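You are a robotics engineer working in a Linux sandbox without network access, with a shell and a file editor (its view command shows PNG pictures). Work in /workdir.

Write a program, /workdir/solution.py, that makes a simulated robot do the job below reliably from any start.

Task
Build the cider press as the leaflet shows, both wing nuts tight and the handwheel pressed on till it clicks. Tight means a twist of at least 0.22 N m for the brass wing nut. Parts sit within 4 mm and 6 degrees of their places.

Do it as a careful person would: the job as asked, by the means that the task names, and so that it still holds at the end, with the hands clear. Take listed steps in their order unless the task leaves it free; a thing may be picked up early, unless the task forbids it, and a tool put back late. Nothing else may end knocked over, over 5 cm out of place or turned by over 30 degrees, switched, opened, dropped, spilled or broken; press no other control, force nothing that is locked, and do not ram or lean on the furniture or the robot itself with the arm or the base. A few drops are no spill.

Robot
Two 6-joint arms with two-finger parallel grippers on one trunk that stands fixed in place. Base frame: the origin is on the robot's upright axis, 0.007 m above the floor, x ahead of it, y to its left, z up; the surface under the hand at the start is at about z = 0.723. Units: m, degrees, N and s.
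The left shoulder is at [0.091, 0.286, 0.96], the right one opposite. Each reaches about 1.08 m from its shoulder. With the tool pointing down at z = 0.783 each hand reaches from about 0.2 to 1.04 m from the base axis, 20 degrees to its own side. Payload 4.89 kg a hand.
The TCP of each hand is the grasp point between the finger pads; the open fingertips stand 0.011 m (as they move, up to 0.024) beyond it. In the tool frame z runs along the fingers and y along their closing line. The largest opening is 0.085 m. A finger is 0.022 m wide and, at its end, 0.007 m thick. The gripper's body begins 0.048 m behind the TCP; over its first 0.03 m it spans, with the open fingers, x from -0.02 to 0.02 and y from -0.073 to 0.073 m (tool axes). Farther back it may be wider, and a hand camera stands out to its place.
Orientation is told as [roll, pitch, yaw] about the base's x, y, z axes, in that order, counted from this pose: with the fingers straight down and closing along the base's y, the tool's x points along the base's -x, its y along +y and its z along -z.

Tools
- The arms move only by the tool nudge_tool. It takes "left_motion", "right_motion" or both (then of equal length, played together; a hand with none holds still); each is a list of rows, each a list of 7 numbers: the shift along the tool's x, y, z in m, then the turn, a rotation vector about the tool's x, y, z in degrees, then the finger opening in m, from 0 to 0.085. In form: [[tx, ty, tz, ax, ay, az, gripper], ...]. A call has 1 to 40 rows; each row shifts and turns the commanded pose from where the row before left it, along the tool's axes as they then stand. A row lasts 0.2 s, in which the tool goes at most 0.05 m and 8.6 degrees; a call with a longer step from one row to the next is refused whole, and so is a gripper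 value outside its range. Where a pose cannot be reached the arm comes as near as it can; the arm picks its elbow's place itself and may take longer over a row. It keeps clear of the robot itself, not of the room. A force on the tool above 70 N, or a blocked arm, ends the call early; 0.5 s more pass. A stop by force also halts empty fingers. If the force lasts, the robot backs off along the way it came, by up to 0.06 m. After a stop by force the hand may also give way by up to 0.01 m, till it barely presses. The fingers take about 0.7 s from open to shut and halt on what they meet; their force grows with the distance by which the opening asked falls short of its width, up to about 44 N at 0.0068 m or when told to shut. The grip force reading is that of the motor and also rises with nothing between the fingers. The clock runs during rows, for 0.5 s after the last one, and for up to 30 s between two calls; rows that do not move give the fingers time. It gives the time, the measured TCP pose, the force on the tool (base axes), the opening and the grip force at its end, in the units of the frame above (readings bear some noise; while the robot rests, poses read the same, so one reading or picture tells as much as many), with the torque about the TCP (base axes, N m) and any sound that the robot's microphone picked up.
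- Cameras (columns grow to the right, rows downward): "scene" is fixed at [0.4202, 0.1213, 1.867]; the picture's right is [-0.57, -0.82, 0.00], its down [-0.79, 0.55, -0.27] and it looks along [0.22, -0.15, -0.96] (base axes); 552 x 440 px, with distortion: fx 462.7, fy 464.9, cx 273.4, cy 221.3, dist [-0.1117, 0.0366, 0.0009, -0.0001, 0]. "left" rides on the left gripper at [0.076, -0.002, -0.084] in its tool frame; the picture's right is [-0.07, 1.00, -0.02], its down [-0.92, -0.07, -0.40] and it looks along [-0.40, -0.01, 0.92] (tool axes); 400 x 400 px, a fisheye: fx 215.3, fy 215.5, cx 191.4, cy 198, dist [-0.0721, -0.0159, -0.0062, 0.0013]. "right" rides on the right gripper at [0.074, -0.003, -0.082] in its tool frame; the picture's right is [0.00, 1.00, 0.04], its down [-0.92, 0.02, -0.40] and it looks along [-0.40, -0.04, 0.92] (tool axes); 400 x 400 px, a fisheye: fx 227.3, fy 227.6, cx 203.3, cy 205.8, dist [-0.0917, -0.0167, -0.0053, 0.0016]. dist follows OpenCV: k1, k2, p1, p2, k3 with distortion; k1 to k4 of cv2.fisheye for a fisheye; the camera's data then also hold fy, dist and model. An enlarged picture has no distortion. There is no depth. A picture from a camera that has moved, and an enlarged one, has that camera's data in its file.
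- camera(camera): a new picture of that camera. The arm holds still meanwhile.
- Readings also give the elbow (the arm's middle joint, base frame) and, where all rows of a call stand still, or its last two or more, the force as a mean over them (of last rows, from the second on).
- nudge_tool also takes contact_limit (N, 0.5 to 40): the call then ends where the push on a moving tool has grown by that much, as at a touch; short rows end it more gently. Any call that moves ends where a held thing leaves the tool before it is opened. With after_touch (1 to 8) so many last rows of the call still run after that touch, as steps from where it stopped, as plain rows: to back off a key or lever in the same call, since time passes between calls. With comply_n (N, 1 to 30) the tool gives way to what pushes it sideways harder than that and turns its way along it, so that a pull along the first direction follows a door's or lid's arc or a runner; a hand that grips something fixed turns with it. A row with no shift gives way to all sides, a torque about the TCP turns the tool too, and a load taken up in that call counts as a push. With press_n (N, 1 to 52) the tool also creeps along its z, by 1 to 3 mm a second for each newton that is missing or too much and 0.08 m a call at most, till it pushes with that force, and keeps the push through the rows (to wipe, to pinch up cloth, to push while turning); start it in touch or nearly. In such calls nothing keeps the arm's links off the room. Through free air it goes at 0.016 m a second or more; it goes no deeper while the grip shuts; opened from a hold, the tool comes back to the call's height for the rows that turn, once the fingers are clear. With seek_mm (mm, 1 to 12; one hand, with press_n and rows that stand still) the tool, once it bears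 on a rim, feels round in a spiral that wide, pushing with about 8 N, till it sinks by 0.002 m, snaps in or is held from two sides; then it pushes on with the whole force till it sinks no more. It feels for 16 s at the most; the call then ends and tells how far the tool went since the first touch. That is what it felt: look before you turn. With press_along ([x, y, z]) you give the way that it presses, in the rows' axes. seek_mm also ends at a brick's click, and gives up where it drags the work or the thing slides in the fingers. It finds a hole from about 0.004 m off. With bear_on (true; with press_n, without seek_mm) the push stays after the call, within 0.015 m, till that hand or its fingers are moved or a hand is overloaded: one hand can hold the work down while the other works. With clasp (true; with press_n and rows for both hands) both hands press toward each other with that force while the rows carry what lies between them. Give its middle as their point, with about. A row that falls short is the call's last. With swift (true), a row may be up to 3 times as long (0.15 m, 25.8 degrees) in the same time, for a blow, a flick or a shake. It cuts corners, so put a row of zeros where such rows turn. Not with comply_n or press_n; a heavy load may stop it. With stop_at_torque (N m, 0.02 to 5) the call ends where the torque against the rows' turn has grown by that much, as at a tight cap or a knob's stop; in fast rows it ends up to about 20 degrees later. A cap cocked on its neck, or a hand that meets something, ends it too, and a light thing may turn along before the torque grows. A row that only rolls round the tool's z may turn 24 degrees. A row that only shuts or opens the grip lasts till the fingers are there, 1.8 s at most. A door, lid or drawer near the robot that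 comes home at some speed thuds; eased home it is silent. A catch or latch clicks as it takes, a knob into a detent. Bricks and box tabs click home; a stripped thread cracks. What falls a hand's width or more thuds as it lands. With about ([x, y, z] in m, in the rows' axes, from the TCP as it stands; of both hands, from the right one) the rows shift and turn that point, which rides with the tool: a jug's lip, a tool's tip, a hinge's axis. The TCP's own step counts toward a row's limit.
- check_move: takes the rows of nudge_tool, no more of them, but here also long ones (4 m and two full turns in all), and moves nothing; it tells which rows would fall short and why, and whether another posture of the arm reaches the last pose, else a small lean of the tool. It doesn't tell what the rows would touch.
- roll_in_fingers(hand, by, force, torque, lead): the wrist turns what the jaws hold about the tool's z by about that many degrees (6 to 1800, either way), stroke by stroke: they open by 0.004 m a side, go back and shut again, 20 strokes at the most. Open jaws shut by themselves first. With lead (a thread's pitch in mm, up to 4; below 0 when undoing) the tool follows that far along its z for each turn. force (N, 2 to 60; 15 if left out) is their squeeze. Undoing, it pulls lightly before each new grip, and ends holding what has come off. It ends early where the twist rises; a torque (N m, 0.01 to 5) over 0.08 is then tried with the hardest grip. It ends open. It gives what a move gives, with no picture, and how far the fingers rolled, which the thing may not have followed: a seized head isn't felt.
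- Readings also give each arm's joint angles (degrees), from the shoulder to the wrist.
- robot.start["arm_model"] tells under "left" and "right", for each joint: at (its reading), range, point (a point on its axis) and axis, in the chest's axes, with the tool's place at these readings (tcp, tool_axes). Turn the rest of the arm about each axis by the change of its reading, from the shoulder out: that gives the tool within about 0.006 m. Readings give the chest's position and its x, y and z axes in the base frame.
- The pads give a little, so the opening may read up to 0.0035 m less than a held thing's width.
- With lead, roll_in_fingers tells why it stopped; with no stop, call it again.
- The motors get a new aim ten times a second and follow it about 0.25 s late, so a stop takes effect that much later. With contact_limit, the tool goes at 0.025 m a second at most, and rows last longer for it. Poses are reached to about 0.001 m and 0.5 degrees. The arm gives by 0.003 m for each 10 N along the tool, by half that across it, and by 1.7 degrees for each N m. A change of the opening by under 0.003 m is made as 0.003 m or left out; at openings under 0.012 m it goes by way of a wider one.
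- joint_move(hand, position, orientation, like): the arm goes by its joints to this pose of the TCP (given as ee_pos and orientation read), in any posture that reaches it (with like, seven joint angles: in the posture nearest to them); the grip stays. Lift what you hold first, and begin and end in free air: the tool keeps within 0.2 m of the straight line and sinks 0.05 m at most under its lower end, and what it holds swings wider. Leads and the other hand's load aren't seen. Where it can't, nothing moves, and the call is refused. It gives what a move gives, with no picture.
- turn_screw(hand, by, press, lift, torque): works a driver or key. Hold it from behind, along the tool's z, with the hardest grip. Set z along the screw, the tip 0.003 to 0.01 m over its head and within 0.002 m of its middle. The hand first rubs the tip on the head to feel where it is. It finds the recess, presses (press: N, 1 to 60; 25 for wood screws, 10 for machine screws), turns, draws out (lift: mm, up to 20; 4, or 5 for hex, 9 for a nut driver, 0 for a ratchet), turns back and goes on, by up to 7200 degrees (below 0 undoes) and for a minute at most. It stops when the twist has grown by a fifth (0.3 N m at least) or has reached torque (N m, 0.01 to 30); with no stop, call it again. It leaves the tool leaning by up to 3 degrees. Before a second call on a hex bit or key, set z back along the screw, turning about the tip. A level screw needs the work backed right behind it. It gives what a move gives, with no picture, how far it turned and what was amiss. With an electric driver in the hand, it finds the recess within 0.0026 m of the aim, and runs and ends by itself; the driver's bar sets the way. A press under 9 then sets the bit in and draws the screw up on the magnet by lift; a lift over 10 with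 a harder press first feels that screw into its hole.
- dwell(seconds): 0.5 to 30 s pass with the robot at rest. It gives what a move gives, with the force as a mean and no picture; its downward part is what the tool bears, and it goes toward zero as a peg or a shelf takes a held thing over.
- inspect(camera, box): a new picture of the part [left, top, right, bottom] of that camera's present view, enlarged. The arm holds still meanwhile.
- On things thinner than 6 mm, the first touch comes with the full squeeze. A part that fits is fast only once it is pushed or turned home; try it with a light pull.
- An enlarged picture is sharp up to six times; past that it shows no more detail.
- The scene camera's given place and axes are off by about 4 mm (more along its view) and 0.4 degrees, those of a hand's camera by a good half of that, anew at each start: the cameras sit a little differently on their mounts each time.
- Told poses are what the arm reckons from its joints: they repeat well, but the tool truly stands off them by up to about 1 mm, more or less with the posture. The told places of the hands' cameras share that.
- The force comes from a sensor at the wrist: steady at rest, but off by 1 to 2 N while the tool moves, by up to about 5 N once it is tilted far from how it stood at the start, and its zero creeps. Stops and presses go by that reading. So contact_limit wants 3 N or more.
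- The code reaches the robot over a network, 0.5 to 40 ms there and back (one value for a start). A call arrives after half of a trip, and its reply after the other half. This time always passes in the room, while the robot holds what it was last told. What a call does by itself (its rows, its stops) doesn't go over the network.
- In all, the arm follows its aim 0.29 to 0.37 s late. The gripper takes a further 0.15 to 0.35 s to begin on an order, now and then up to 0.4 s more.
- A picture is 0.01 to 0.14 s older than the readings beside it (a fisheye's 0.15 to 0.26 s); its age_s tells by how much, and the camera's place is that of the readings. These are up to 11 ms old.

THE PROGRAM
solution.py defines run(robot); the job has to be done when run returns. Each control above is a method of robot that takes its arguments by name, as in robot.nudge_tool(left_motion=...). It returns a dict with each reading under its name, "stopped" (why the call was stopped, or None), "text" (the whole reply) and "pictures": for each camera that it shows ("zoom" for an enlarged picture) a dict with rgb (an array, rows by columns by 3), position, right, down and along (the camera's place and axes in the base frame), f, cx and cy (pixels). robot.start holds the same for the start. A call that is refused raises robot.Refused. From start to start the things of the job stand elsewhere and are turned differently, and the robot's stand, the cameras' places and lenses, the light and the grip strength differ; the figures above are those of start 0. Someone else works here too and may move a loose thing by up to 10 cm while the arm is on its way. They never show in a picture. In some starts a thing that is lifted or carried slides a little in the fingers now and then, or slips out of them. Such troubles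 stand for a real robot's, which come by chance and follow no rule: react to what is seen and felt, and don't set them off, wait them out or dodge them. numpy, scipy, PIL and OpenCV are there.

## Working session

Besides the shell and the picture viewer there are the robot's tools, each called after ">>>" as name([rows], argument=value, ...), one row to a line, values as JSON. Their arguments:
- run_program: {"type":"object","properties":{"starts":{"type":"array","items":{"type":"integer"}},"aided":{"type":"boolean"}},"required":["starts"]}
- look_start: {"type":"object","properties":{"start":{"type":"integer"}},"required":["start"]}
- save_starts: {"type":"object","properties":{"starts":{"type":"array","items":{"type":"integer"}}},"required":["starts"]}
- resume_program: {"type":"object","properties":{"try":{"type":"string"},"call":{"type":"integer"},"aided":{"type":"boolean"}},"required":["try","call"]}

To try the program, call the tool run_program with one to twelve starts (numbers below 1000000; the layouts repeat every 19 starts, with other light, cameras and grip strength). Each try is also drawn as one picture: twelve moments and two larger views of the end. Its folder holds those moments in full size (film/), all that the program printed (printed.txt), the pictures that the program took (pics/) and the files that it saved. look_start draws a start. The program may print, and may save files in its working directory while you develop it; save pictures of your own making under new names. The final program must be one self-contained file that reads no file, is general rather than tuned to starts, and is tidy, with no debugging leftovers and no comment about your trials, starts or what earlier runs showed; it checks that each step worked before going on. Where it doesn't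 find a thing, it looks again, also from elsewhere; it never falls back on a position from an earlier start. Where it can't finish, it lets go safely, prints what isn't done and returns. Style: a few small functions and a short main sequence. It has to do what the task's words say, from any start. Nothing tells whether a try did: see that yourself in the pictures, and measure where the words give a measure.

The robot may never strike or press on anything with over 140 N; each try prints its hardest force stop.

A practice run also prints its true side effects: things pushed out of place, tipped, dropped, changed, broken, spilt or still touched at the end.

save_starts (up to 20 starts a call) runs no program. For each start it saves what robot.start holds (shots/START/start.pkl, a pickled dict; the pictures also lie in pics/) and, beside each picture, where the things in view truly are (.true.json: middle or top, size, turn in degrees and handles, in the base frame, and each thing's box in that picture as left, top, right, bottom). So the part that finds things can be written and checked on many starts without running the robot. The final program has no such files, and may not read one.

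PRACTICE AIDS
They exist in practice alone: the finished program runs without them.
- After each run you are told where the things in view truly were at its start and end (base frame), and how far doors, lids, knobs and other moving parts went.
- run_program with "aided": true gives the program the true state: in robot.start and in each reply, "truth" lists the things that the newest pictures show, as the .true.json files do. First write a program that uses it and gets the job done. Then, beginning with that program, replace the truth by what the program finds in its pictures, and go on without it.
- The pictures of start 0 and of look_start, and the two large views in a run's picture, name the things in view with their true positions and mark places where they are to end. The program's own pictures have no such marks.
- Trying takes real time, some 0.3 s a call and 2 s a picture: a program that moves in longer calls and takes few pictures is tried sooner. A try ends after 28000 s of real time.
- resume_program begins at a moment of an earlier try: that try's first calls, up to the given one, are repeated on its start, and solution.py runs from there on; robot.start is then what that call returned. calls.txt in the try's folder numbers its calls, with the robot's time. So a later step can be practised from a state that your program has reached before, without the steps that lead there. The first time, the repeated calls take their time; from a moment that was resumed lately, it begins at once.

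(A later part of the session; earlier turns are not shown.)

```bash
cd /workdir && cat src/55_find.py src/60_plan.py
```

```text
# ---------------------------------------------------------------- finding things

ABOVE = namedtuple("Camera", "eye")(2000 * Z)


class Bench:
    """What is known of the work place: the table, the press as far as it is built, and the loose parts."""

    def __init__(self, robot):
        self.arms = [Arm(robot, "left"), Arm(robot, "right")]
        self.robot, self.table, self.surroundings, self.base, self.footing = robot, None, None, None, np.eye(4)
        self.built, self.loose, self.doubted, self.missed = [], [], [], []

    def things(self, but=None):
        return [thing for thing in [self.base] + self.built + self.loose if thing is not but]

    def known(self):
        return [self.base] + self.built + well_seen(self.loose)

    def grid(self, height):
        return ground(apply(self.table.pose, [35, 0, height]), [260, 560], 1.5)

    def cover(self, but=None):
        """All that may hide a thing from a camera."""
        return [thing for thing in self.known() if thing is not but] + [arm.hand for arm in self.arms]

    def carried(self, pose):
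        """The built parts, were the base at this pose."""
        return [part.at(pose @ inv(self.base.pose) @ part.pose) for part in self.built]

    def nearer(self, point):
        return min(self.arms, key=lambda arm: norm(arm.shoulder - point))

    def other(self, arm):
        return self.arms[arm is self.arms[0]]


def survey(bench):
    """Finds the press's base, and with it the board on which it stands."""
    for arm in bench.arms:
        arm.move(arm.home)
    within_reach, found = ground(np.array([800, 50, 778]), [300, 500], 3), []
    picture = lambda camera: View(bench.robot.camera(camera=camera)["pictures"][camera])
    near = one_way_or_another(lambda camera: green_disc(picture(camera), within_reach), "scene", "left", "right")
    for arm in bench.arms:
        ring, scale = one_way_or_another(lambda distance: survey_ring(arm, near, distance), 360, 310, 400)
        found.append([*untwist(ring @ shift(-RING_TOP * scale * Z)), scale])
        arm.move(arm.home)
    *place, scale = np.mean(found, 0)
    shapes = make_base(scale), make_table(scale), make_surroundings()
    bench.base, bench.table, bench.surroundings = (shape.at(twist(place)) for shape in shapes)


def look_twice(bench, points, distance, aside):
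    """Two views of these points from above, one from either side; the hand leans away where room is short."""
    middle, room = points.mean(0), Room(bench)
    arm, views = call(bench, middle), []
    for lean in range(0, 21, 5):
        poses = [arm.viewpoint(middle, distance + 5 * lean, 8 + lean, way * aside + arm.side * lean,
                               -heading(middle - arm.shoulder)) for way in (1, -1)]
        if all(room.lets_pass(arm, pose, 15) for pose in poses):
            break
    for pose in poses:
        watch(bench, arm, pose)
        views.append(arm.look(points, 16))
    return views


def sweep(bench, kinds):
    """Looks over the whole table for parts of these kinds (a kind is listed once for each part)."""
    views = []
    for y, x in product((440, 230, 0, -230, -440), (-60, 140)):
        views += look_twice(bench, ground(apply(bench.table.pose, [x, y, 50]), [90, 105], 5).reshape(-1, 3), 380, 13)
    relocate(bench, seeing(views, bench.base, 0.1))
    relocate_board(bench, views)
    found = [settled(bench, part, views) for part in bench.loose]
    for attempt, floors in enumerate(((0, -11), (0, -11), (0, 20))):
        missing = sort_out(bench, kinds, found)
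        blanked = (bench.known(), bench.known() + [bench.table], [bench.table])[attempt]
        unexplained = [view.without(blanked) for view in views]
        for kind, floor in product(missing, floors):
            places = sightings(bench, kind, unexplained, floor, kinds.count(kind) + 8)
            found += [settled(bench, part, views) for part in places]
    for kind in sort_out(bench, kinds, found):
        hints = oddities(bench, views) + [apply(bench.base.pose, 55 * Z)]
        found += [tumbled(bench, kind.at(shift(point - kind.centre)), views) for point in hints]
    sort_out(bench, kinds, found)


def seeing(views, thing, share=0.4):
    return [view for view in views if view.share(thing.cloud) > share]


def named(parts, name):
    return [part for part in parts if part.name == name]


def well_seen(parts):
    return [part for part in parts if part.support > 0.52]


def plainest(things):
    return max(things, key=lambda thing: thing.support)


def relocate(bench, views):
    """Finds the press again, wherever it may have been pushed."""
    fitted = lambda pose: bench.base.at(pose).refined(views, [3, 3, 0, 0, 0, 2], (4, 3, 2), bench.carried(pose))
    base = fitted(bench.base.pose)
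    if base.support < 0.5:
        grid, outline = ground(apply(base.pose, 20 * Z), 260, 1.5), base.at(shift(-20 * Z)).outline(ABOVE)
        places = scan(edge_field(views, grid, True), grid, outline[abs(outline[:, 2]) < 10], range(-40, 41, 2), 8, 4)
        base = plainest([base] + [fitted(pose @ shift(-20 * Z)) for _, pose in places])
    if base.support > 0.35:
        bench.base, bench.built = base, bench.carried(base.pose)


def relocate_board(bench, views):
    """Finds the board again: it has stayed where it was, or has slid with the press on it."""
    fitted = lambda pose: bench.table.at(pose).refined(views, [3, 3, 0, 0, 0, 0.5], (5, 3, 2), bench.things(), pose)
    bench.table = plainest(map(fitted, (bench.table.pose, bench.base.pose @ bench.footing)))
    bench.footing = inv(bench.base.pose) @ bench.table.pose


def settled(bench, part, views):
    """The part as the views show it; it counts for less if its edges are the rails' or nothing was found there."""
    views, cover = seeing(views, part), [bench.base] + bench.built
    part = part.fitted(views, cover)
    if 0.37 < part.support < 0.55:
        part = part.sought(views, cover)
    if part.name == "oak stave" and abs(part.pose[2, 2]) < 0.5 and part.support > 0.38:
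        off_rails = np.mean([support(view.without([bench.table]), part.outline(view, cover)) for view in views])
        part.support = min(part.support, max(off_rails + 0.15, part.support - 0.25))
    for other in named(bench.doubted, part.name):
        if norm(part.middle - other.middle) < 10:
            part.support = (part.support + 2 * 0.38) / 3
    return part


def sightings(bench, kind, views, floor, count):
    """Where the views show something like the part lying at this height over the board."""
    for rest in kind.rests:
        level, grid = shift(-rest.level * Z) @ rest.pose, bench.grid(floor + rest.level)
        outline = kind.at(level).outline(ABOVE)
        outline = outline[abs(outline[:, 2]) < 8]
        alike = sum(angle(rest.pose[2, :3], rest.pose[2, :3] @ t[:3, :3]) < 1 for t in kind.turns)
        step = min(220 / norm(outline[:, :2], axis=1).max(), 10)
        yaws = [0] if alike == len(ROUND) else np.arange(0, 360 / alike, step)
        for score, pose in scan(edge_field(views, grid), grid, outline, yaws, count):
            if score > 0.2:
                yield kind.at(pose @ level)


def sort_out(bench, kinds, found):
    """Takes the best sightings that don't stand in each other as the loose parts; returns the kinds that fall short."""
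    bench.loose, lying = [], lambda part: part.pose[2, 2] < 0.9
    for part in sorted(found, key=lambda part: 0.15 * lying(part) - part.support):
        if part.support > 0.38 and len(named(bench.loose, part.name)) < len(named(kinds, part.name)):
            solid = bench.things() + [bench.table] * int(lying(part))
            if resting(bench, part) and not any(clash(part, thing) for thing in solid):
                bench.loose.append(part)
    return [kind for kind in dict.fromkeys(kinds) if len(named(well_seen(bench.loose), kind.name)) < kinds.count(kind)]


def off_table(bench, point):
    return bench.surroundings.gap(np.r_[point[:2], bench.table.pose[2, 3] - 35][None])[0] > -6


def resting(bench, part):
    """Whether the part rests on the table or on the press."""
    gaps = [thing.gap(part.cloud).min() for thing in [bench.table, bench.base] + bench.built]
    return gaps[0] > -6 and min(gaps) < 8 and not off_table(bench, part.middle)


def clash(part, thing):
    """Whether the two stand in each other, or are the same thing seen at two heights."""
    if np.mean(thing.gap(part.cloud + 3 * Z) < 0.5) > 0.2 or np.sum(part.gap(thing.cloud - 3 * Z) < -1.5) > 10:
        return True
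    if abs(norm(part.half) / norm(thing.half) - 1) > 0.15:
        return False
    return (norm((part.middle - thing.middle) * [1, 1, 0.3]) < 1.8 * part.half.min()
            or np.median(cKDTree(thing.cloud[:, :2]).query(part.cloud[:, :2])[0]) < 5)


def oddities(bench, views):
    """Points on the table round which edges of several directions show that belong to no known thing."""
    grid, blur = bench.grid(6), lambda image: cv2.GaussianBlur(image, (0, 0), 7)
    field = edge_field([view.without(bench.known() + [bench.table]) for view in views], grid, crisp=True)
    field *= (bench.table.gap(grid - 30 * Z) < 0) & (bench.surroundings.gap(grid + [50, 0, 60]) > 0)
    corners = blur(norm(field, axis=0)) - 0.9 * np.hypot(*map(blur, field))
    return [grid[cell] for _, cell in peaks(corners, 4, 20)]


def tumbled(bench, hint, views):
    """The best sighting of the part lying any way up near the hint."""
    size, views, found = norm(hint.half), seeing(views, hint), [hint]
    grid = ground(np.zeros(3), 1.8 * size, size / 30)
    rolls = [0] if len(hint.turns) == len(ROUND) else range(0, 180, 20)
    lies = [turn(tip * X) @ turn(roll * Z) @ shift(-hint.centre) for tip in range(10, 180, 20) for roll in rolls]
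    outlines = [hint.at(lie).outline(ABOVE) for lie in lies]
    for view in sorted(views, key=lambda view: -view.share(hint.middle + grid.reshape(-1, 3)))[:2]:
        plane = frame(hint.middle, view.eye - hint.middle, X)
        field = edge_field([view], apply(plane, grid))
        guesses = [(*scan(field, grid, outline, range(0, 360, 10))[0], lie) for outline, lie in zip(outlines, lies)]
        for _, pose, lie in sorted(guesses, key=lambda guess: -guess[0])[:6]:
            found.append(in_depth(bench, hint.at(plane @ pose @ lie), view, views))
    return plainest(found)


def in_depth(bench, part, view, views):
    """Moves a part that one view shows along its line of sight till the other views show it too."""
    part = part.refined([view], [3, 3, 3, 8, 8, 8], (3, 2), [bench.base] + bench.built)
    outlines = [(v, part.outline(v)) for v in views]
    lifts = [shift(way * unit(view.eye - part.middle)) for way in range(-20, 41, 2)]
    lift = max(lifts, key=lambda lift: sum(support(v, moved(lift, outline), 1) for v, outline in outlines))
    return settled(bench, part.at(lift @ part.pose), views)


def examine(bench, part):
    """Takes a closer look at a loose part."""
    seen = part.sought(look_twice(bench, part.cloud, 260, 22), bench.cover(part) + [bench.table])
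    if seen.support < 0.42:
        bench.doubted.append(part)
        raise Trouble(f"the {part.name} isn't where it was")
    bench.loose[bench.loose.index(part)] = seen
    return seen


# ---------------------------------------------------------------- planning

Move = namedtuple("Move", "cost arm grip part start goal")
BACK = shift(-60 * Z)
SPARE_SPOTS = (-70, 135), (-60, 375), (65, 150), (65, 240), (65, 330), (130, 270)


class Room:
    """The free room between the things on the table."""

    def __init__(self, bench, but=None):
        self.furniture = bench.table, bench.surroundings
        self.points = np.vstack([thing.cloud for thing in bench.things(but)])
        self.tree = cKDTree(self.points)

    def to_furniture(self, points):
        return min(piece.gap(points, 80).min() for piece in self.furniture)

    def gap(self, points):
        return min(self.tree.query(points, distance_upper_bound=80)[0].min(), self.to_furniture(points))

    def clearance(self, arm, pose, opening):
        fingers, camera = hand(opening).at(pose), CAMERA.at(pose)
        return min(self.to_furniture(fingers.cloud) + 1.5, fingers.gap(self.points).min(),
                   self.to_furniture(camera.cloud) - 5, camera.gap(self.points).min() - 5,
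                   self.gap(arm.bones(pose)) - 55)

    def clearances(self, arm, part, grip):
        """Those met as the open hand comes to the part, and as the shut one rises with it."""
        pose = part.pose @ grip.pose
        for back in range(0, 61, 15):
            yield self.clearance(arm, pose @ shift(-back * Z), grip.opening)
            yield 8 * hand(grip.opening).at(pose @ shift(-back * Z)).gap(part.cloud).min()
        for raised in arm.ascent(pose, 125):
            yield self.clearance(arm, raised, grip.width) + 2
            if norm(raised[:2, 3] - pose[:2, 3]) > 1:
                yield self.gap(part.at(raised @ inv(grip.pose)).cloud)

    def lets_pass(self, arm, pose, margin):
        if arm.held and self.gap(arm.load(pose).cloud) < margin:
            return False
        return self.clearance(arm, pose, round(arm.width if arm.held else arm.opening)) > margin

    def route(self, arm, goal, margin):
        """The ways up from the hand and from the goal, to the least height at which the way between them is free."""
        for height in max(arm.aim[2, 3], goal[2, 3]) + np.arange(0, 300, 20):
            up, down = (arm.ascent(pose, height - pose[2, 3]) for pose in (arm.aim, goal))
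            if all(self.lets_pass(arm, pose, margin) for pose in up[-1:] + arm.path(up[-1], down[-1], 1.6 * margin)):
                break
        return up, down


def travel(bench, arm, goal):
    """Takes the hand up, across and down to the goal; with a part or in a tight place, it feels its way down."""
    if norm(untwist(inv(goal) @ arm.at)) > 2:
        room = Room(bench)
        up, down = room.route(arm, goal, 15)
        if arm.held or not room.lets_pass(arm, goal, 10):
            arm.go(*up, up[-1], down[-1])
            arm.go(*down[::-1], rest=2, contact_limit=10)
        else:
            arm.go(*up, up[-1], down[-1], *down[::-1], rest=2)


def watch(bench, arm, pose):
    arm.opening = OPEN
    travel(bench, arm, pose)


def leave_edge(bench, arm):
    """Carries a part that stood near the table's front edge to the middle of the board, no higher than need be."""
    way = 60 - apply(inv(bench.table.pose), arm.load(arm.aim).middle)[0]
    if way > 20:
        up, down = Room(bench).route(arm, shift(way * bench.table.pose[:3, 0] + 46 * Z) @ arm.aim, 8)
        arm.go(*up, up[-1], up[-1], down[-1], pace=30)


def make_way(bench, arm):
    """Takes the hand home; by its joints, if it gets stuck high in the air."""
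    try:
        travel(bench, arm, arm.home)
    except Trouble:
        if arm.reply["stopped"] or arm.at[2, 3] < bench.table.pose[2, 3] + 200:
            raise
        arm.swing_home()


def call(bench, point):
    """The arm that is nearer to the point; the other one makes way."""
    make_way(bench, bench.other(bench.nearer(point)))
    return bench.nearer(point)


def awkwardness(arm, poses, lift):
    """What it costs to bring the hand to these poses and to lift it straight up from there."""
    tilt, spin = angle(poses[..., :3, 2], -Z), abs(arm.spin(poses))
    across = -arm.side * heading(arm.wrist(poses[..., :3, 3], poses[..., :3, 2])[0] - arm.shoulder)
    stretch = np.max([arm.stretch(p) for p in (poses, shift(lift * Z) @ poses)], 0)
    cost = tilt / 10 + (tilt / 30) ** 2 + (spin / 120) ** 2 + np.maximum(stretch - 780, 0) / 10
    return np.where((tilt < 72) & (spin < 165) & (across < 50) & (stretch < STRETCH), cost, np.inf)


def misses(bench, poses):
    """How often a grip has failed at about each of these poses."""
    return sum((abs(abs(inv(pose) @ poses) - np.eye(4)) < [0.3, 0.3, 0.3, 5]).all((-1, -2)) for _, pose in bench.missed)


def best_end(room, arm, part, grip, poses, costs, limit):
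    """Of these poses of the part, the one at which the hand has the easiest time: (cost, pose)."""
    best = limit, None
    for index in np.argsort(costs):
        if costs[index] >= best[0]:
            break
        cost = 0
        for clearance in room.clearances(arm, part.at(poses[index]), grip):
            cost = max(cost, costs[index] + np.interp(clearance, [-1, 1.5, 2, 3, 6], [120, 30, 4, 2, 0]))
            if cost >= best[0]:
                break
        else:
            best = cost, poses[index]
    return best


def best_move(bench, parts, grips, goals, limit):
    """The easiest way to bring one of these like parts to one of the goals (pose, cost) in a single grip, or None."""
    best, kind = Move(limit, *[None] * 5), parts[0]
    holds, doubts = np.array([[grip.pose] for grip in grips]), np.array([[grip.cost] for grip in grips])
    ends, tolls = map(np.array, zip(*[(pose @ alike, cost) for pose, cost in goals for alike in kind.turns]))
    rooms, options = {part: Room(bench, part) for part in parts + [None]}, []
    placing = cache(lambda arm, g: awkwardness(arm, ends @ holds[g], kind.entry + 8) + tolls)
    best_goal = cache(lambda arm, g: best_end(rooms[None], arm, kind, grips[g], ends, placing(arm, g), best.cost))
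    for part, arm in product(parts, bench.arms):
        poses, way = part.pose @ kind.turns @ holds, norm(part.middle - ends[tolls.argmin(), :3, 3])
        in_front = min(max(other.middle[0] for other in parts) - part.middle[0], 150)
        taking = awkwardness(arm, poses, 30) + doubts + 12 * misses(bench, poses) + way / 100 + in_front / 15
        options += [(taking[g].min() + placing(arm, g).min(), part, arm, g, taking[g])
                    for g in np.flatnonzero(taking.min(1) < np.inf)]
    for least, part, arm, g, taking in sorted(options, key=lambda option: option[0]):
        if least + 1 >= best.cost:
            break
        cost, start = best_end(rooms[part], arm, kind, grips[g], part.pose @ kind.turns, taking, best.cost)
        if cost < best.cost and cost + best_goal(arm, g)[0] < best.cost:
            best = Move(cost + best_goal(arm, g)[0], arm, grips[g], part, start, best_goal(arm, g)[1])
    return best if best.arm else None


def spare_places(bench, kind, lie):
    """Poses in which a part could be put down on a free spot of the board, with the cost of a crowded spot."""
    room = Room(bench)
    spots = [(x, side * y, 0) for x, y in SPARE_SPOTS for side in (1, -1)]
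    yaws = [0] if len(kind.turns) == len(ROUND) and lie[2, 2] > 0.99 else range(-165, 180, 30)
    parts = [kind.at(bench.table.pose @ shift(spot) @ turn(yaw * Z) @ lie) for spot, yaw in product(spots, yaws)]
    return [(part.pose, max(90 - room.tree.query(part.middle + 70 * Z)[0], 0) / 4) for part in parts
            if room.tree.query(part.cloud)[0].min() > 12 and room.to_furniture(part.cloud + Z) > 0]


def onward(bench, kind, start, goal):
    """About what it costs to bring a part from there to the goal with a firm grip."""
    holds = np.array([[grip.pose] for grip in kind.grips if grip.firm and grip.cost < 12])
    return min(sum(awkwardness(arm, pose @ kind.turns @ holds, 30).min(1) for pose in (start, goal)).min()
               for arm in bench.arms)


def detours(bench, part, goal):
    """Places to put a part down on its way to the goal, with their costs: first upright ones, then lying ones."""
    yield [(pose, cost + 2 * onward(bench, part, pose @ inv(landing), goal) + 10 * (1 - landing[2, 2]))
           for landing in part.landings for pose, cost in spare_places(bench, part, landing)]
    lies = [(rest.pose, 4) for rest in part.rests[1:]] + [(part.floored(turn(untwist(part.pose)[3:])), 12)]
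    yield [(pose, cost + norm(pose[:3, 3] - goal[:3, 3]) / 100 + 4 * pose[0, 2] + toll)
           for lie, toll in lies for pose, cost in spare_places(bench, part, lie)]


def plan(bench, parts, goal, fair):
    """The next move toward the goal, and whether it gets there or only to a place from which another grip can.

    A move that costs more than what is fair is the last resort."""
    parts = sorted(parts, key=lambda part: norm(part.middle - goal[:3, 3]))
    for limit in (fair, 120):
        if move := best_move(bench, parts, [grip for grip in parts[0].grips if grip.firm], [(goal, 0)], limit):
            return move, True
        for part in parts:
            for places, allowance in zip(detours(bench, part, goal), (15, 0)):
                if move := places and best_move(bench, [part], part.grips, places, limit + allowance):
                    return move, False
    return None, False


def opening_up(bench, part):
    """For a part that has fallen into the open basket, the move that takes the nearest stave out again; else None."""
    staves = sorted(named(bench.built, "oak stave"), key=lambda stave: norm(stave.middle - part.middle))
    if norm(part.middle[:2] - bench.base.pose[:2, 3]) < 60 and not named(bench.built, "steel top hoop"):
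        for stave in staves:
            if move := best_move(bench, [stave], stave.grips, spare_places(bench, stave, UPRIGHT), 60):
                return move


def way_into_open(bench, part):
    """A level shift along which the part can slide, and after which there is room for a finger all round it."""
    around, compass = bench.things(part) + [bench.table], polar(np.arange(0, 360, 10))
    blocked = lambda way: any(thing.gap(part.cloud + way + 2 * Z).min() < -0.5 for thing in around)

    def cost(way):
        crowding = 3 * sum(map(blocked, spaced(0 * Z, way, 8))) + sum(map(blocked, way + 12 * compass[::4]))
        end = part.middle + way
        return crowding + 99 * off_table(bench, end) + norm(way) / 50 + abs(end[0] - bench.table.pose[0, 3] - 40) / 40

    return min(np.vstack([length * compass for length in (15, 30, 60, 100, 150)]), key=cost)


def way_out(bench, move):
    """The move, turned aside to a spare place or else back to where the part came from."""
    places = spare_places(bench, move.part, UPRIGHT) + [(move.start, 20)]
    poses, tolls = map(np.array, zip(*[(pose @ alike, cost) for pose, cost in places for alike in move.part.turns]))
    costs = awkwardness(move.arm, poses @ move.grip.pose, 30) + tolls
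    return move._replace(goal=best_end(Room(bench), move.arm, move.part, move.grip, poses, costs, np.inf)[1])
```

```bash
cd /workdir && cat src/70_job.py src/90_main.py; cat t16.py; cat build.sh bd.sh
```

```text
# ---------------------------------------------------------------- handling parts

TIGHT = 0.4


def draw_near(bench):
    """Where the far pockets are out of easy reach, hooks the shut fingers into the ring and pulls the base a little."""
    base, arm = bench.base, bench.nearer(bench.base.middle)
    above = np.array([base.pose @ shift(55 * polar(a) + 136 * Z) @ DOWN for a in range(0, 360, 10)])
    pull = min(np.min([a.stretch(above) for a in bench.arms], 0).max() - STRETCH + 15, 38)
    if pull > 12:
        hook = base.pose @ shift((26 + tip_depth(0)) * Z) @ DOWN
        arm.grip(0)
        travel(bench, arm, hook)
        arm.move(hook @ shift((45 * base.scale - 11 + pull) * X), pace=4, rest=2)
        bench.base = base.at(base.pose @ shift(-pull * X))
        arm.go(hook @ shift(pull * X), rest=2)
        arm.go(*arm.ascent(arm.aim, 100))


def take(bench, move):
    """Picks the part up, after a last look that it is still there."""
    arm, grip, part = move.arm, move.grip, move.part.at(move.start)
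    make_way(bench, bench.other(arm))
    arm.opening = grip.opening
    travel(bench, arm, arm.ascent(part.pose @ grip.pose @ BACK, 0)[0])
    part = part.refined([arm.look(part.cloud, 10)], [2, 2, 0.3, 0.3, 0.3, 2], (4, 3, 2), bench.cover(move.part))
    if part.support < 0.35:
        bench.doubted.append(part)
        raise Trouble(f"the {part.name} isn't where it was")
    pose = part.pose @ grip.pose
    arm.move(pose @ shift(-30 * Z), pose, contact_limit=6)
    unloaded = arm.torque
    if norm(arm.at[:3, 3] - pose[:3, 3]) < 3:
        arm.grip(0)
    if not -2.5 < arm.width - grip.width < 2 or abs(arm.torque - unloaded)[2] > 0.45:
        bench.missed.append((part.middle, pose))
        bench.doubted += [part] * (arm.width < 1)
        raise Trouble(f"the fingers didn't get the {part.name}")
    arm.held = part.at(inv(grip.pose))


def let_go(arm, opening):
    arm.grip(opening)
    arm.held = None
    arm.move(*[arm.ascent(arm.aim @ shift(-back * Z), 0)[0] for back in (20, 40, 60)])


def set_down(bench, move):
    """Puts the held part down on the board."""
    arm = move.arm
    pose = move.goal @ inv(arm.held.pose)
    make_way(bench, bench.other(arm))
    travel(bench, arm, shift(15 * Z) @ pose)
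    arm.move(shift(-4 * Z) @ pose, pace=2, contact_limit=4)
    tips_up = move.goal[2, 2] > move.part.landings[-1][2, 2] - 0.01
    bench.loose.append(move.part.at(frame(move.goal[:3, 3], Z, move.goal[:3, 0]) if tips_up else move.goal))
    bench.loose[-1].support = move.part.support
    let_go(arm, move.grip.opening)


def tease(bench, part):
    """Presses the shut fingertips on a part that no hand can grip, and draws it into the open."""
    arm, room = call(bench, part.middle), Room(bench, part)
    heights = part.cloud @ (Z + 0.1 * polar(137.5 * len(bench.missed)))
    top = part.cloud[heights > heights.max() - 2.5].mean(0)
    poses = [arm.posed(top - tip_depth(0) * z, z, spin) for spin in range(-90, 91, 15)
             for z in [unit(lean * X - Z) for lean in (0, 0.25, 0.5, 0.8)]]
    pose = min(poses, key=lambda pose: awkwardness(arm, pose, 30) - 5 * min(room.clearance(arm, pose, 0), 6))
    arm.grip(0)
    travel(bench, arm, shift(20 * Z) @ pose)
    arm.move(shift(-25 * Z) @ pose, pace=1.2, contact_limit=3)
    arm.move(*[arm.aim] * 4, shift(way_into_open(bench, part)) @ arm.aim, pace=3, press_n=4, comply_n=7)
    part.pose = shift((arm.at - pose)[:3, 3] * [1, 1, 0]) @ part.pose
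    arm.move(*arm.ascent(arm.aim, 60))


def lookout(bench, arm, swing=0):
    """A pose from which this hand's camera sees the press from the side, swung outward round it by so much."""
    middle = apply(bench.base.pose, 100 * Z)
    return shift(middle) @ turn(-arm.side * swing * Z) @ shift(-middle) @ arm.viewpoint(middle, 430, 60)


def measure(bench, arm):
    """Finds with both hands' cameras how the held part sits in the fingers; returns how far the hand truly is off.

    The twelve numbers fitted are the shifts of this hand and of the other one, and the part's play in the fingers."""
    part, cover = arm.load(arm.at), bench.cover()
    views = [a.look(part.cloud, 25) for a in (arm, bench.other(arm))]
    exact = [bench.base] + named(bench.built, "screw beam")
    press = {v: np.vstack([thing.outline(v, bench.cover(thing) + [part]) for thing in exact]) for v in views}
    camera = lambda x, view: shift(-x[:3] if view is views[0] else -x[3:6])
    posed = lambda x: shift(x[:3]) @ arm.at @ twist(x[6:]) @ arm.held.pose

    def fitted(slide, tilt):
        x = np.r_[np.zeros(6), -slide * arm.at[2, :3], tilt * Y]
        for reaches in ((4, 3, 2), (1.5, 1, 0.8)):
            held = {v: moved(inv(posed(x)), part.at(posed(x)).outline(v, cover)) for v in views}
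            outline_of = lambda x, v: moved(camera(x, v), np.vstack([press[v], moved(posed(x), held[v])]))
            x, _ = fit(views, outline_of, [0.8] * 6 + [3, 0.3, 3, 1, 3, 1], reaches, x)
        return np.mean([support(v, moved(camera(x, v) @ posed(x), held[v])) for v in views]), x

    fits = map(fitted, (0, 4, 8, 12, 1, 1), (0, 0, 0, 0, 4, -4))
    share, x = max(fits, key=lambda found: found[0] - 0.005 * norm(found[1][6:9]) - 0.03 * norm(found[1][9:]))
    if share < 0.3:
        raise Trouble(f"the {part.name} isn't over the press as it should be")
    arm.held = part.at(twist(x[6:]) @ arm.held.pose)
    return shift(x[:3])


def seat(bench, move):
    """Lowers the held part into its seat; where it stands on the rim, lifts it and tries a little beside."""
    arm, hover, threaded = move.arm, shift((move.part.entry + 7) * Z), move.part.name == "wing nut"
    goal = move.goal @ turn(threaded * (arm.spin(move.goal @ move.grip.pose) + 100) * Z)
    leave_edge(bench, arm)
    travel(bench, arm, arm.ascent(hover @ goal @ inv(arm.held.pose), 8)[-1])
    lookouts = [lookout(bench, bench.other(arm), swing) for swing in (0, 50, 25)]
    lookouts.sort(key=lambda pose: -min(abs(pose[:3, 2] @ arm.at[:3, 1]), 0.5))
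    for attempt in range(10):
        watch(bench, bench.other(arm), lookouts[attempt // 2 % 2])
        error = measure(bench, arm)
        pose = shift(0.55 * attempt ** 0.5 * polar(137.5 * attempt)) @ inv(error) @ goal @ inv(arm.held.pose)
        arm.go(hover @ pose, pace=8, rest=2)
        arm.go(hover @ pose)
        arm.move(shift(-8 * Z) @ pose, pace=2, contact_limit=5)
        if threaded:
            arm.play([arm.aim] * 3, press_n=5, comply_n=1.5)
            arm.roll(180, 10, press_n=4, comply_n=1.5, stop_at_torque=0.12)
        if arm.at[2, 3] < pose[2, 3] + min(4, move.part.entry / 2):
            return let_go(arm, move.grip.opening)
        arm.go(shift(5 * Z) @ arm.aim, hover @ pose, pace=8)
    raise Trouble(f"the {move.part.name} doesn't go in")


def carry(bench, step, fair):
    """Brings a part one grip nearer to its seat; tells whether it is there."""
    goal, parts = bench.base.pose @ step.seat, named(bench.loose, step.kind.name)
    in_the_way = [part for part in parts if norm(part.middle[:2] - bench.base.pose[:2, 3]) < 90]
    if not (parts := in_the_way or well_seen(parts) or parts):
        raise Trouble(f"no {step.kind.name} is in sight")
    move = parts[1:] and plan(bench, parts, goal, fair)[0]
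    part = examine(bench, move.part if move else parts[0])
    move, final = plan(bench, [part], goal, fair)
    if not move or sum(norm(part.middle - place) < 10 for place, _ in bench.missed) % 3 == 2:
        bench.missed.append((part.middle, part.pose))
        move, final = opening_up(bench, part), False
    if not move:
        return tease(bench, part)
    take(bench, move)
    (bench.loose if move.part is part else bench.built).remove(move.part)
    try:
        (seat if final else set_down)(bench, move)
    finally:
        if move.arm.held:
            set_down(bench, way_out(bench, move))
    return final


def press_views(bench):
    """Views of the whole press from both hands; they also tell whether its base has crept."""
    views = []
    for arm in bench.arms:
        watch(bench, arm, lookout(bench, arm))
    for arm in bench.arms:
        views.append(arm.look(np.vstack([bench.base.cloud, apply(bench.base.pose, 250 * Z)])))
    relocate(bench, views)
    for view in views:
        view.pose[:3, 3] -= align(view, bench.base.outline(view, bench.cover(bench.base)), 1.5, (3, 2, 1))[0]
    return views


def seated(bench, step, views, least):
    """The step's part, if at least this share of its outline shows in its seat."""
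    plays = [UPRIGHT] if step.kind.name != "wing nut" else [
        shift(-z * Z) @ turn(a * Z) for z in (1, 4, 7) for a in range(0, 180, 15)]
    parts = [step.kind.at(bench.base.pose @ step.seat @ play) for play in plays]
    cover = [thing for thing in bench.cover() if norm(thing.middle - parts[0].middle) > 10]
    part = plainest(part.refined(views, [0.7, 0.7, 1, 1, 1, 3], (3, 2), cover) for part in parts)
    return part if part.support >= least else None


def tighten(bench, nut):
    """Turns the wing nut down its stud, half a turn with each grip, till it is tight."""
    grip, arm = nut.grips[0], bench.nearer(nut.middle)
    start = min(nut.pose @ nut.turns, key=lambda pose: abs(arm.spin(pose @ grip.pose) + 75))
    take(bench, Move(0, arm, grip, nut, start, start))
    axis = lambda: apply(arm.at, 30 * Z) + 0.1 * arm.force
    for stroke in range(20):
        before, by = axis(), min(80 - arm.spin(arm.aim), 180)
        giving = {"press_n": 4, "comply_n": 1.5} if stroke < 2 else {"comply_n": 1.5} if stroke < 4 else {}
        if arm.roll(by, 10 if stroke < 7 else 5, stop_at_torque=0.12, **giving) and twist_home(arm):
            nut.pose = arm.at @ inv(grip.pose)
            return let_go(arm, 20)
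        centre = (before + axis()) / 2
        again = frame([*centre[:2], arm.at[2, 3] - 0.3 * (stroke >= 2)], -Z, -arm.at[:3, 0])
        arm.held = None
        if arm.spin(arm.aim) > 10:
            arm.grip(52)
            arm.roll(-180, 22)
            arm.go(again)
            arm.grip(0)
    raise Trouble("the wing nut doesn't get tight")


def twist_home(arm):
    """Turns on in small steps till the twist, read at rest, says tight."""
    while arm.spin(arm.aim) < 165:
        arm.play([arm.aim @ turn(2.5 * Z)] * 3)
        if abs(arm.torque[2]) > TIGHT:
            return True
    return False


def press_home(bench, wheel):
    """Presses on the handwheel's middle with shut fingers till it clicks."""
    top = apply(wheel.pose, 24 * wheel.scale * Z)
    arm, clicked = call(bench, top), False
    pose = arm.posed(top + tip_depth(0) * Z, -Z, 0)
    arm.grip(0)
    travel(bench, arm, shift(15 * Z) @ pose)
    arm.move(shift(-5 * Z) @ pose, pace=2, contact_limit=5)
    for force in (15, 25, 35, 45, 52, 52):
        clicked = "snap" in arm.reply.get("heard", "")
        arm.play([arm.aim] * 6, press_n=force)
        if clicked:
            break
    arm.aim = arm.at
    arm.move(*arm.ascent(arm.at, 40))
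    if not clicked:
        raise Trouble("the handwheel doesn't click")


# ---------------------------------------------------------------- the job

Step = namedtuple("Step", "kind seat fasten", defaults=[None])


def leaflet(bench):
    """The leaflet's steps, one for each part; of the staves' pockets, those hardest to reach come first."""
    scale, far_arm = bench.base.scale, bench.other(bench.nearer(bench.base.middle))
    place = lambda point, yaw=0: shift(scale * point) @ turn(yaw * Z)
    pockets = [place(55.25 * polar(a) + TRAY_FLOOR * Z, a + 90) for a in range(15, 360, 30)]
    pockets.sort(key=lambda pocket: -norm((bench.base.pose @ pocket)[:3, 3] - far_arm.shoulder))
    stave, nut = make_stave(scale), make_nut(scale)
    return [Step(make_hoop(scale), place(TRAY_FLOOR * Z)),
            Step(make_plate(scale), place(TRAY_FLOOR * Z)),
            *[Step(stave, pocket) for pocket in pockets],
            Step(make_top_hoop(scale), place((TRAY_FLOOR + 100 - 13.4) * Z)),
            Step(make_beam(scale), place((POST_SHOULDER - 31.2) * Z, 90)),
            *[Step(nut, place(y * Y + (POST_TIP - 4.5) * Z, 90), tighten) for y in (POST_OUT, -POST_OUT)],
            Step(make_wheel(scale), place((POST_SHOULDER + 47.8) * Z), press_home)]


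def fit_part(bench, step, count):
    """Does one step; with fewer than this count of its parts lying about, one may be in the seat already."""
    part = len(named(well_seen(bench.loose), step.kind.name)) < count and seated(bench, step, press_views(bench), 0.46)
    if not part and any(carry(bench, step, fair) for fair in (35, 35, 45, 65, 90, 120)):
        part = seated(bench, step, press_views(bench), 0.36)
    if not part:
        raise Trouble(f"the {step.kind.name} isn't in its place")
    if step.fasten:
        step.fasten(bench, part)
    part.step = step
    bench.built.append(part)


def not_done(bench, steps):
    return [step for step in steps if not any(part.step is step for part in bench.built)]


def free_hands(bench):
    """Lowers what a hand still holds till it rests, and lets go."""
    for arm in bench.arms:
        if arm.held:
            arm.move(shift((bench.table.pose - arm.aim)[2, 3] * Z) @ arm.aim, pace=5, contact_limit=4)
        if arm.opening < OPEN:
            let_go(arm, min(arm.width + 12, OPEN))


def build(bench, steps):
    """Works through the steps; after a mishap it frees the hands and looks over the table anew."""
    for _ in range(30):
        with reported():
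            sweep(bench, [step.kind for step in not_done(bench, steps)])
            while left := not_done(bench, steps):
                fit_part(bench, left[0], sum(step.kind is left[0].kind for step in left))
            return
        with reported():
            free_hands(bench)


def run(robot):
    bench = Bench(robot)
    with reported():
        survey(bench)
    if not bench.base:
        return print("Not done: all of the leaflet's steps")
    steps = leaflet(bench)
    with reported():
        draw_near(bench)
    build(bench, steps)
    for arm in bench.arms:
        with reported():
            make_way(bench, arm)
    left = [step.kind.name for step in not_done(bench, steps)]
    print("Not done: " + ", ".join(left) if left else "The press is built.")
# t16.py RUN CALL FIRSTVIEW : offline re-sweep
from dev import *
import dev,time
exec(open('src/90_main.py').read())
def resweep(run,call,n0):
    b=state(run,call); views=[V(run,n) for n in range(n0,n0+20)]
    names=[s.kind.name for s in leaflet(b)]
    for p in b.built: names.remove(p.name)
    it=iter([views]+[[]]*20); dev.look_twice=lambda *a:next(it); t=time.time(); T=b.table.pose; sweep(b,[b.K[n] for n in names])
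    print(run,'%.0f s'%(time.time()-t),len(b.loose),'of',len(names),'table',untwist(inv(T)@b.table.pose)[[0,1,5]],'%.2f'%b.table.support,[rel(b,p) for p in b.loose if p.support<.62 or p.name[0]=='w' or abs(p.pose[2,2])<.95]); return b,views
if __name__=='__main__': resweep(sys.argv[1],int(sys.argv[2]),int(sys.argv[3]))
#!/bin/bash
cd /workdir; cat src/[0-8]*.py "$@" > solution.py; python3 -m py_compile solution.py
./build.sh dbg.py src/90_main.py dbg2.py "$@"
```

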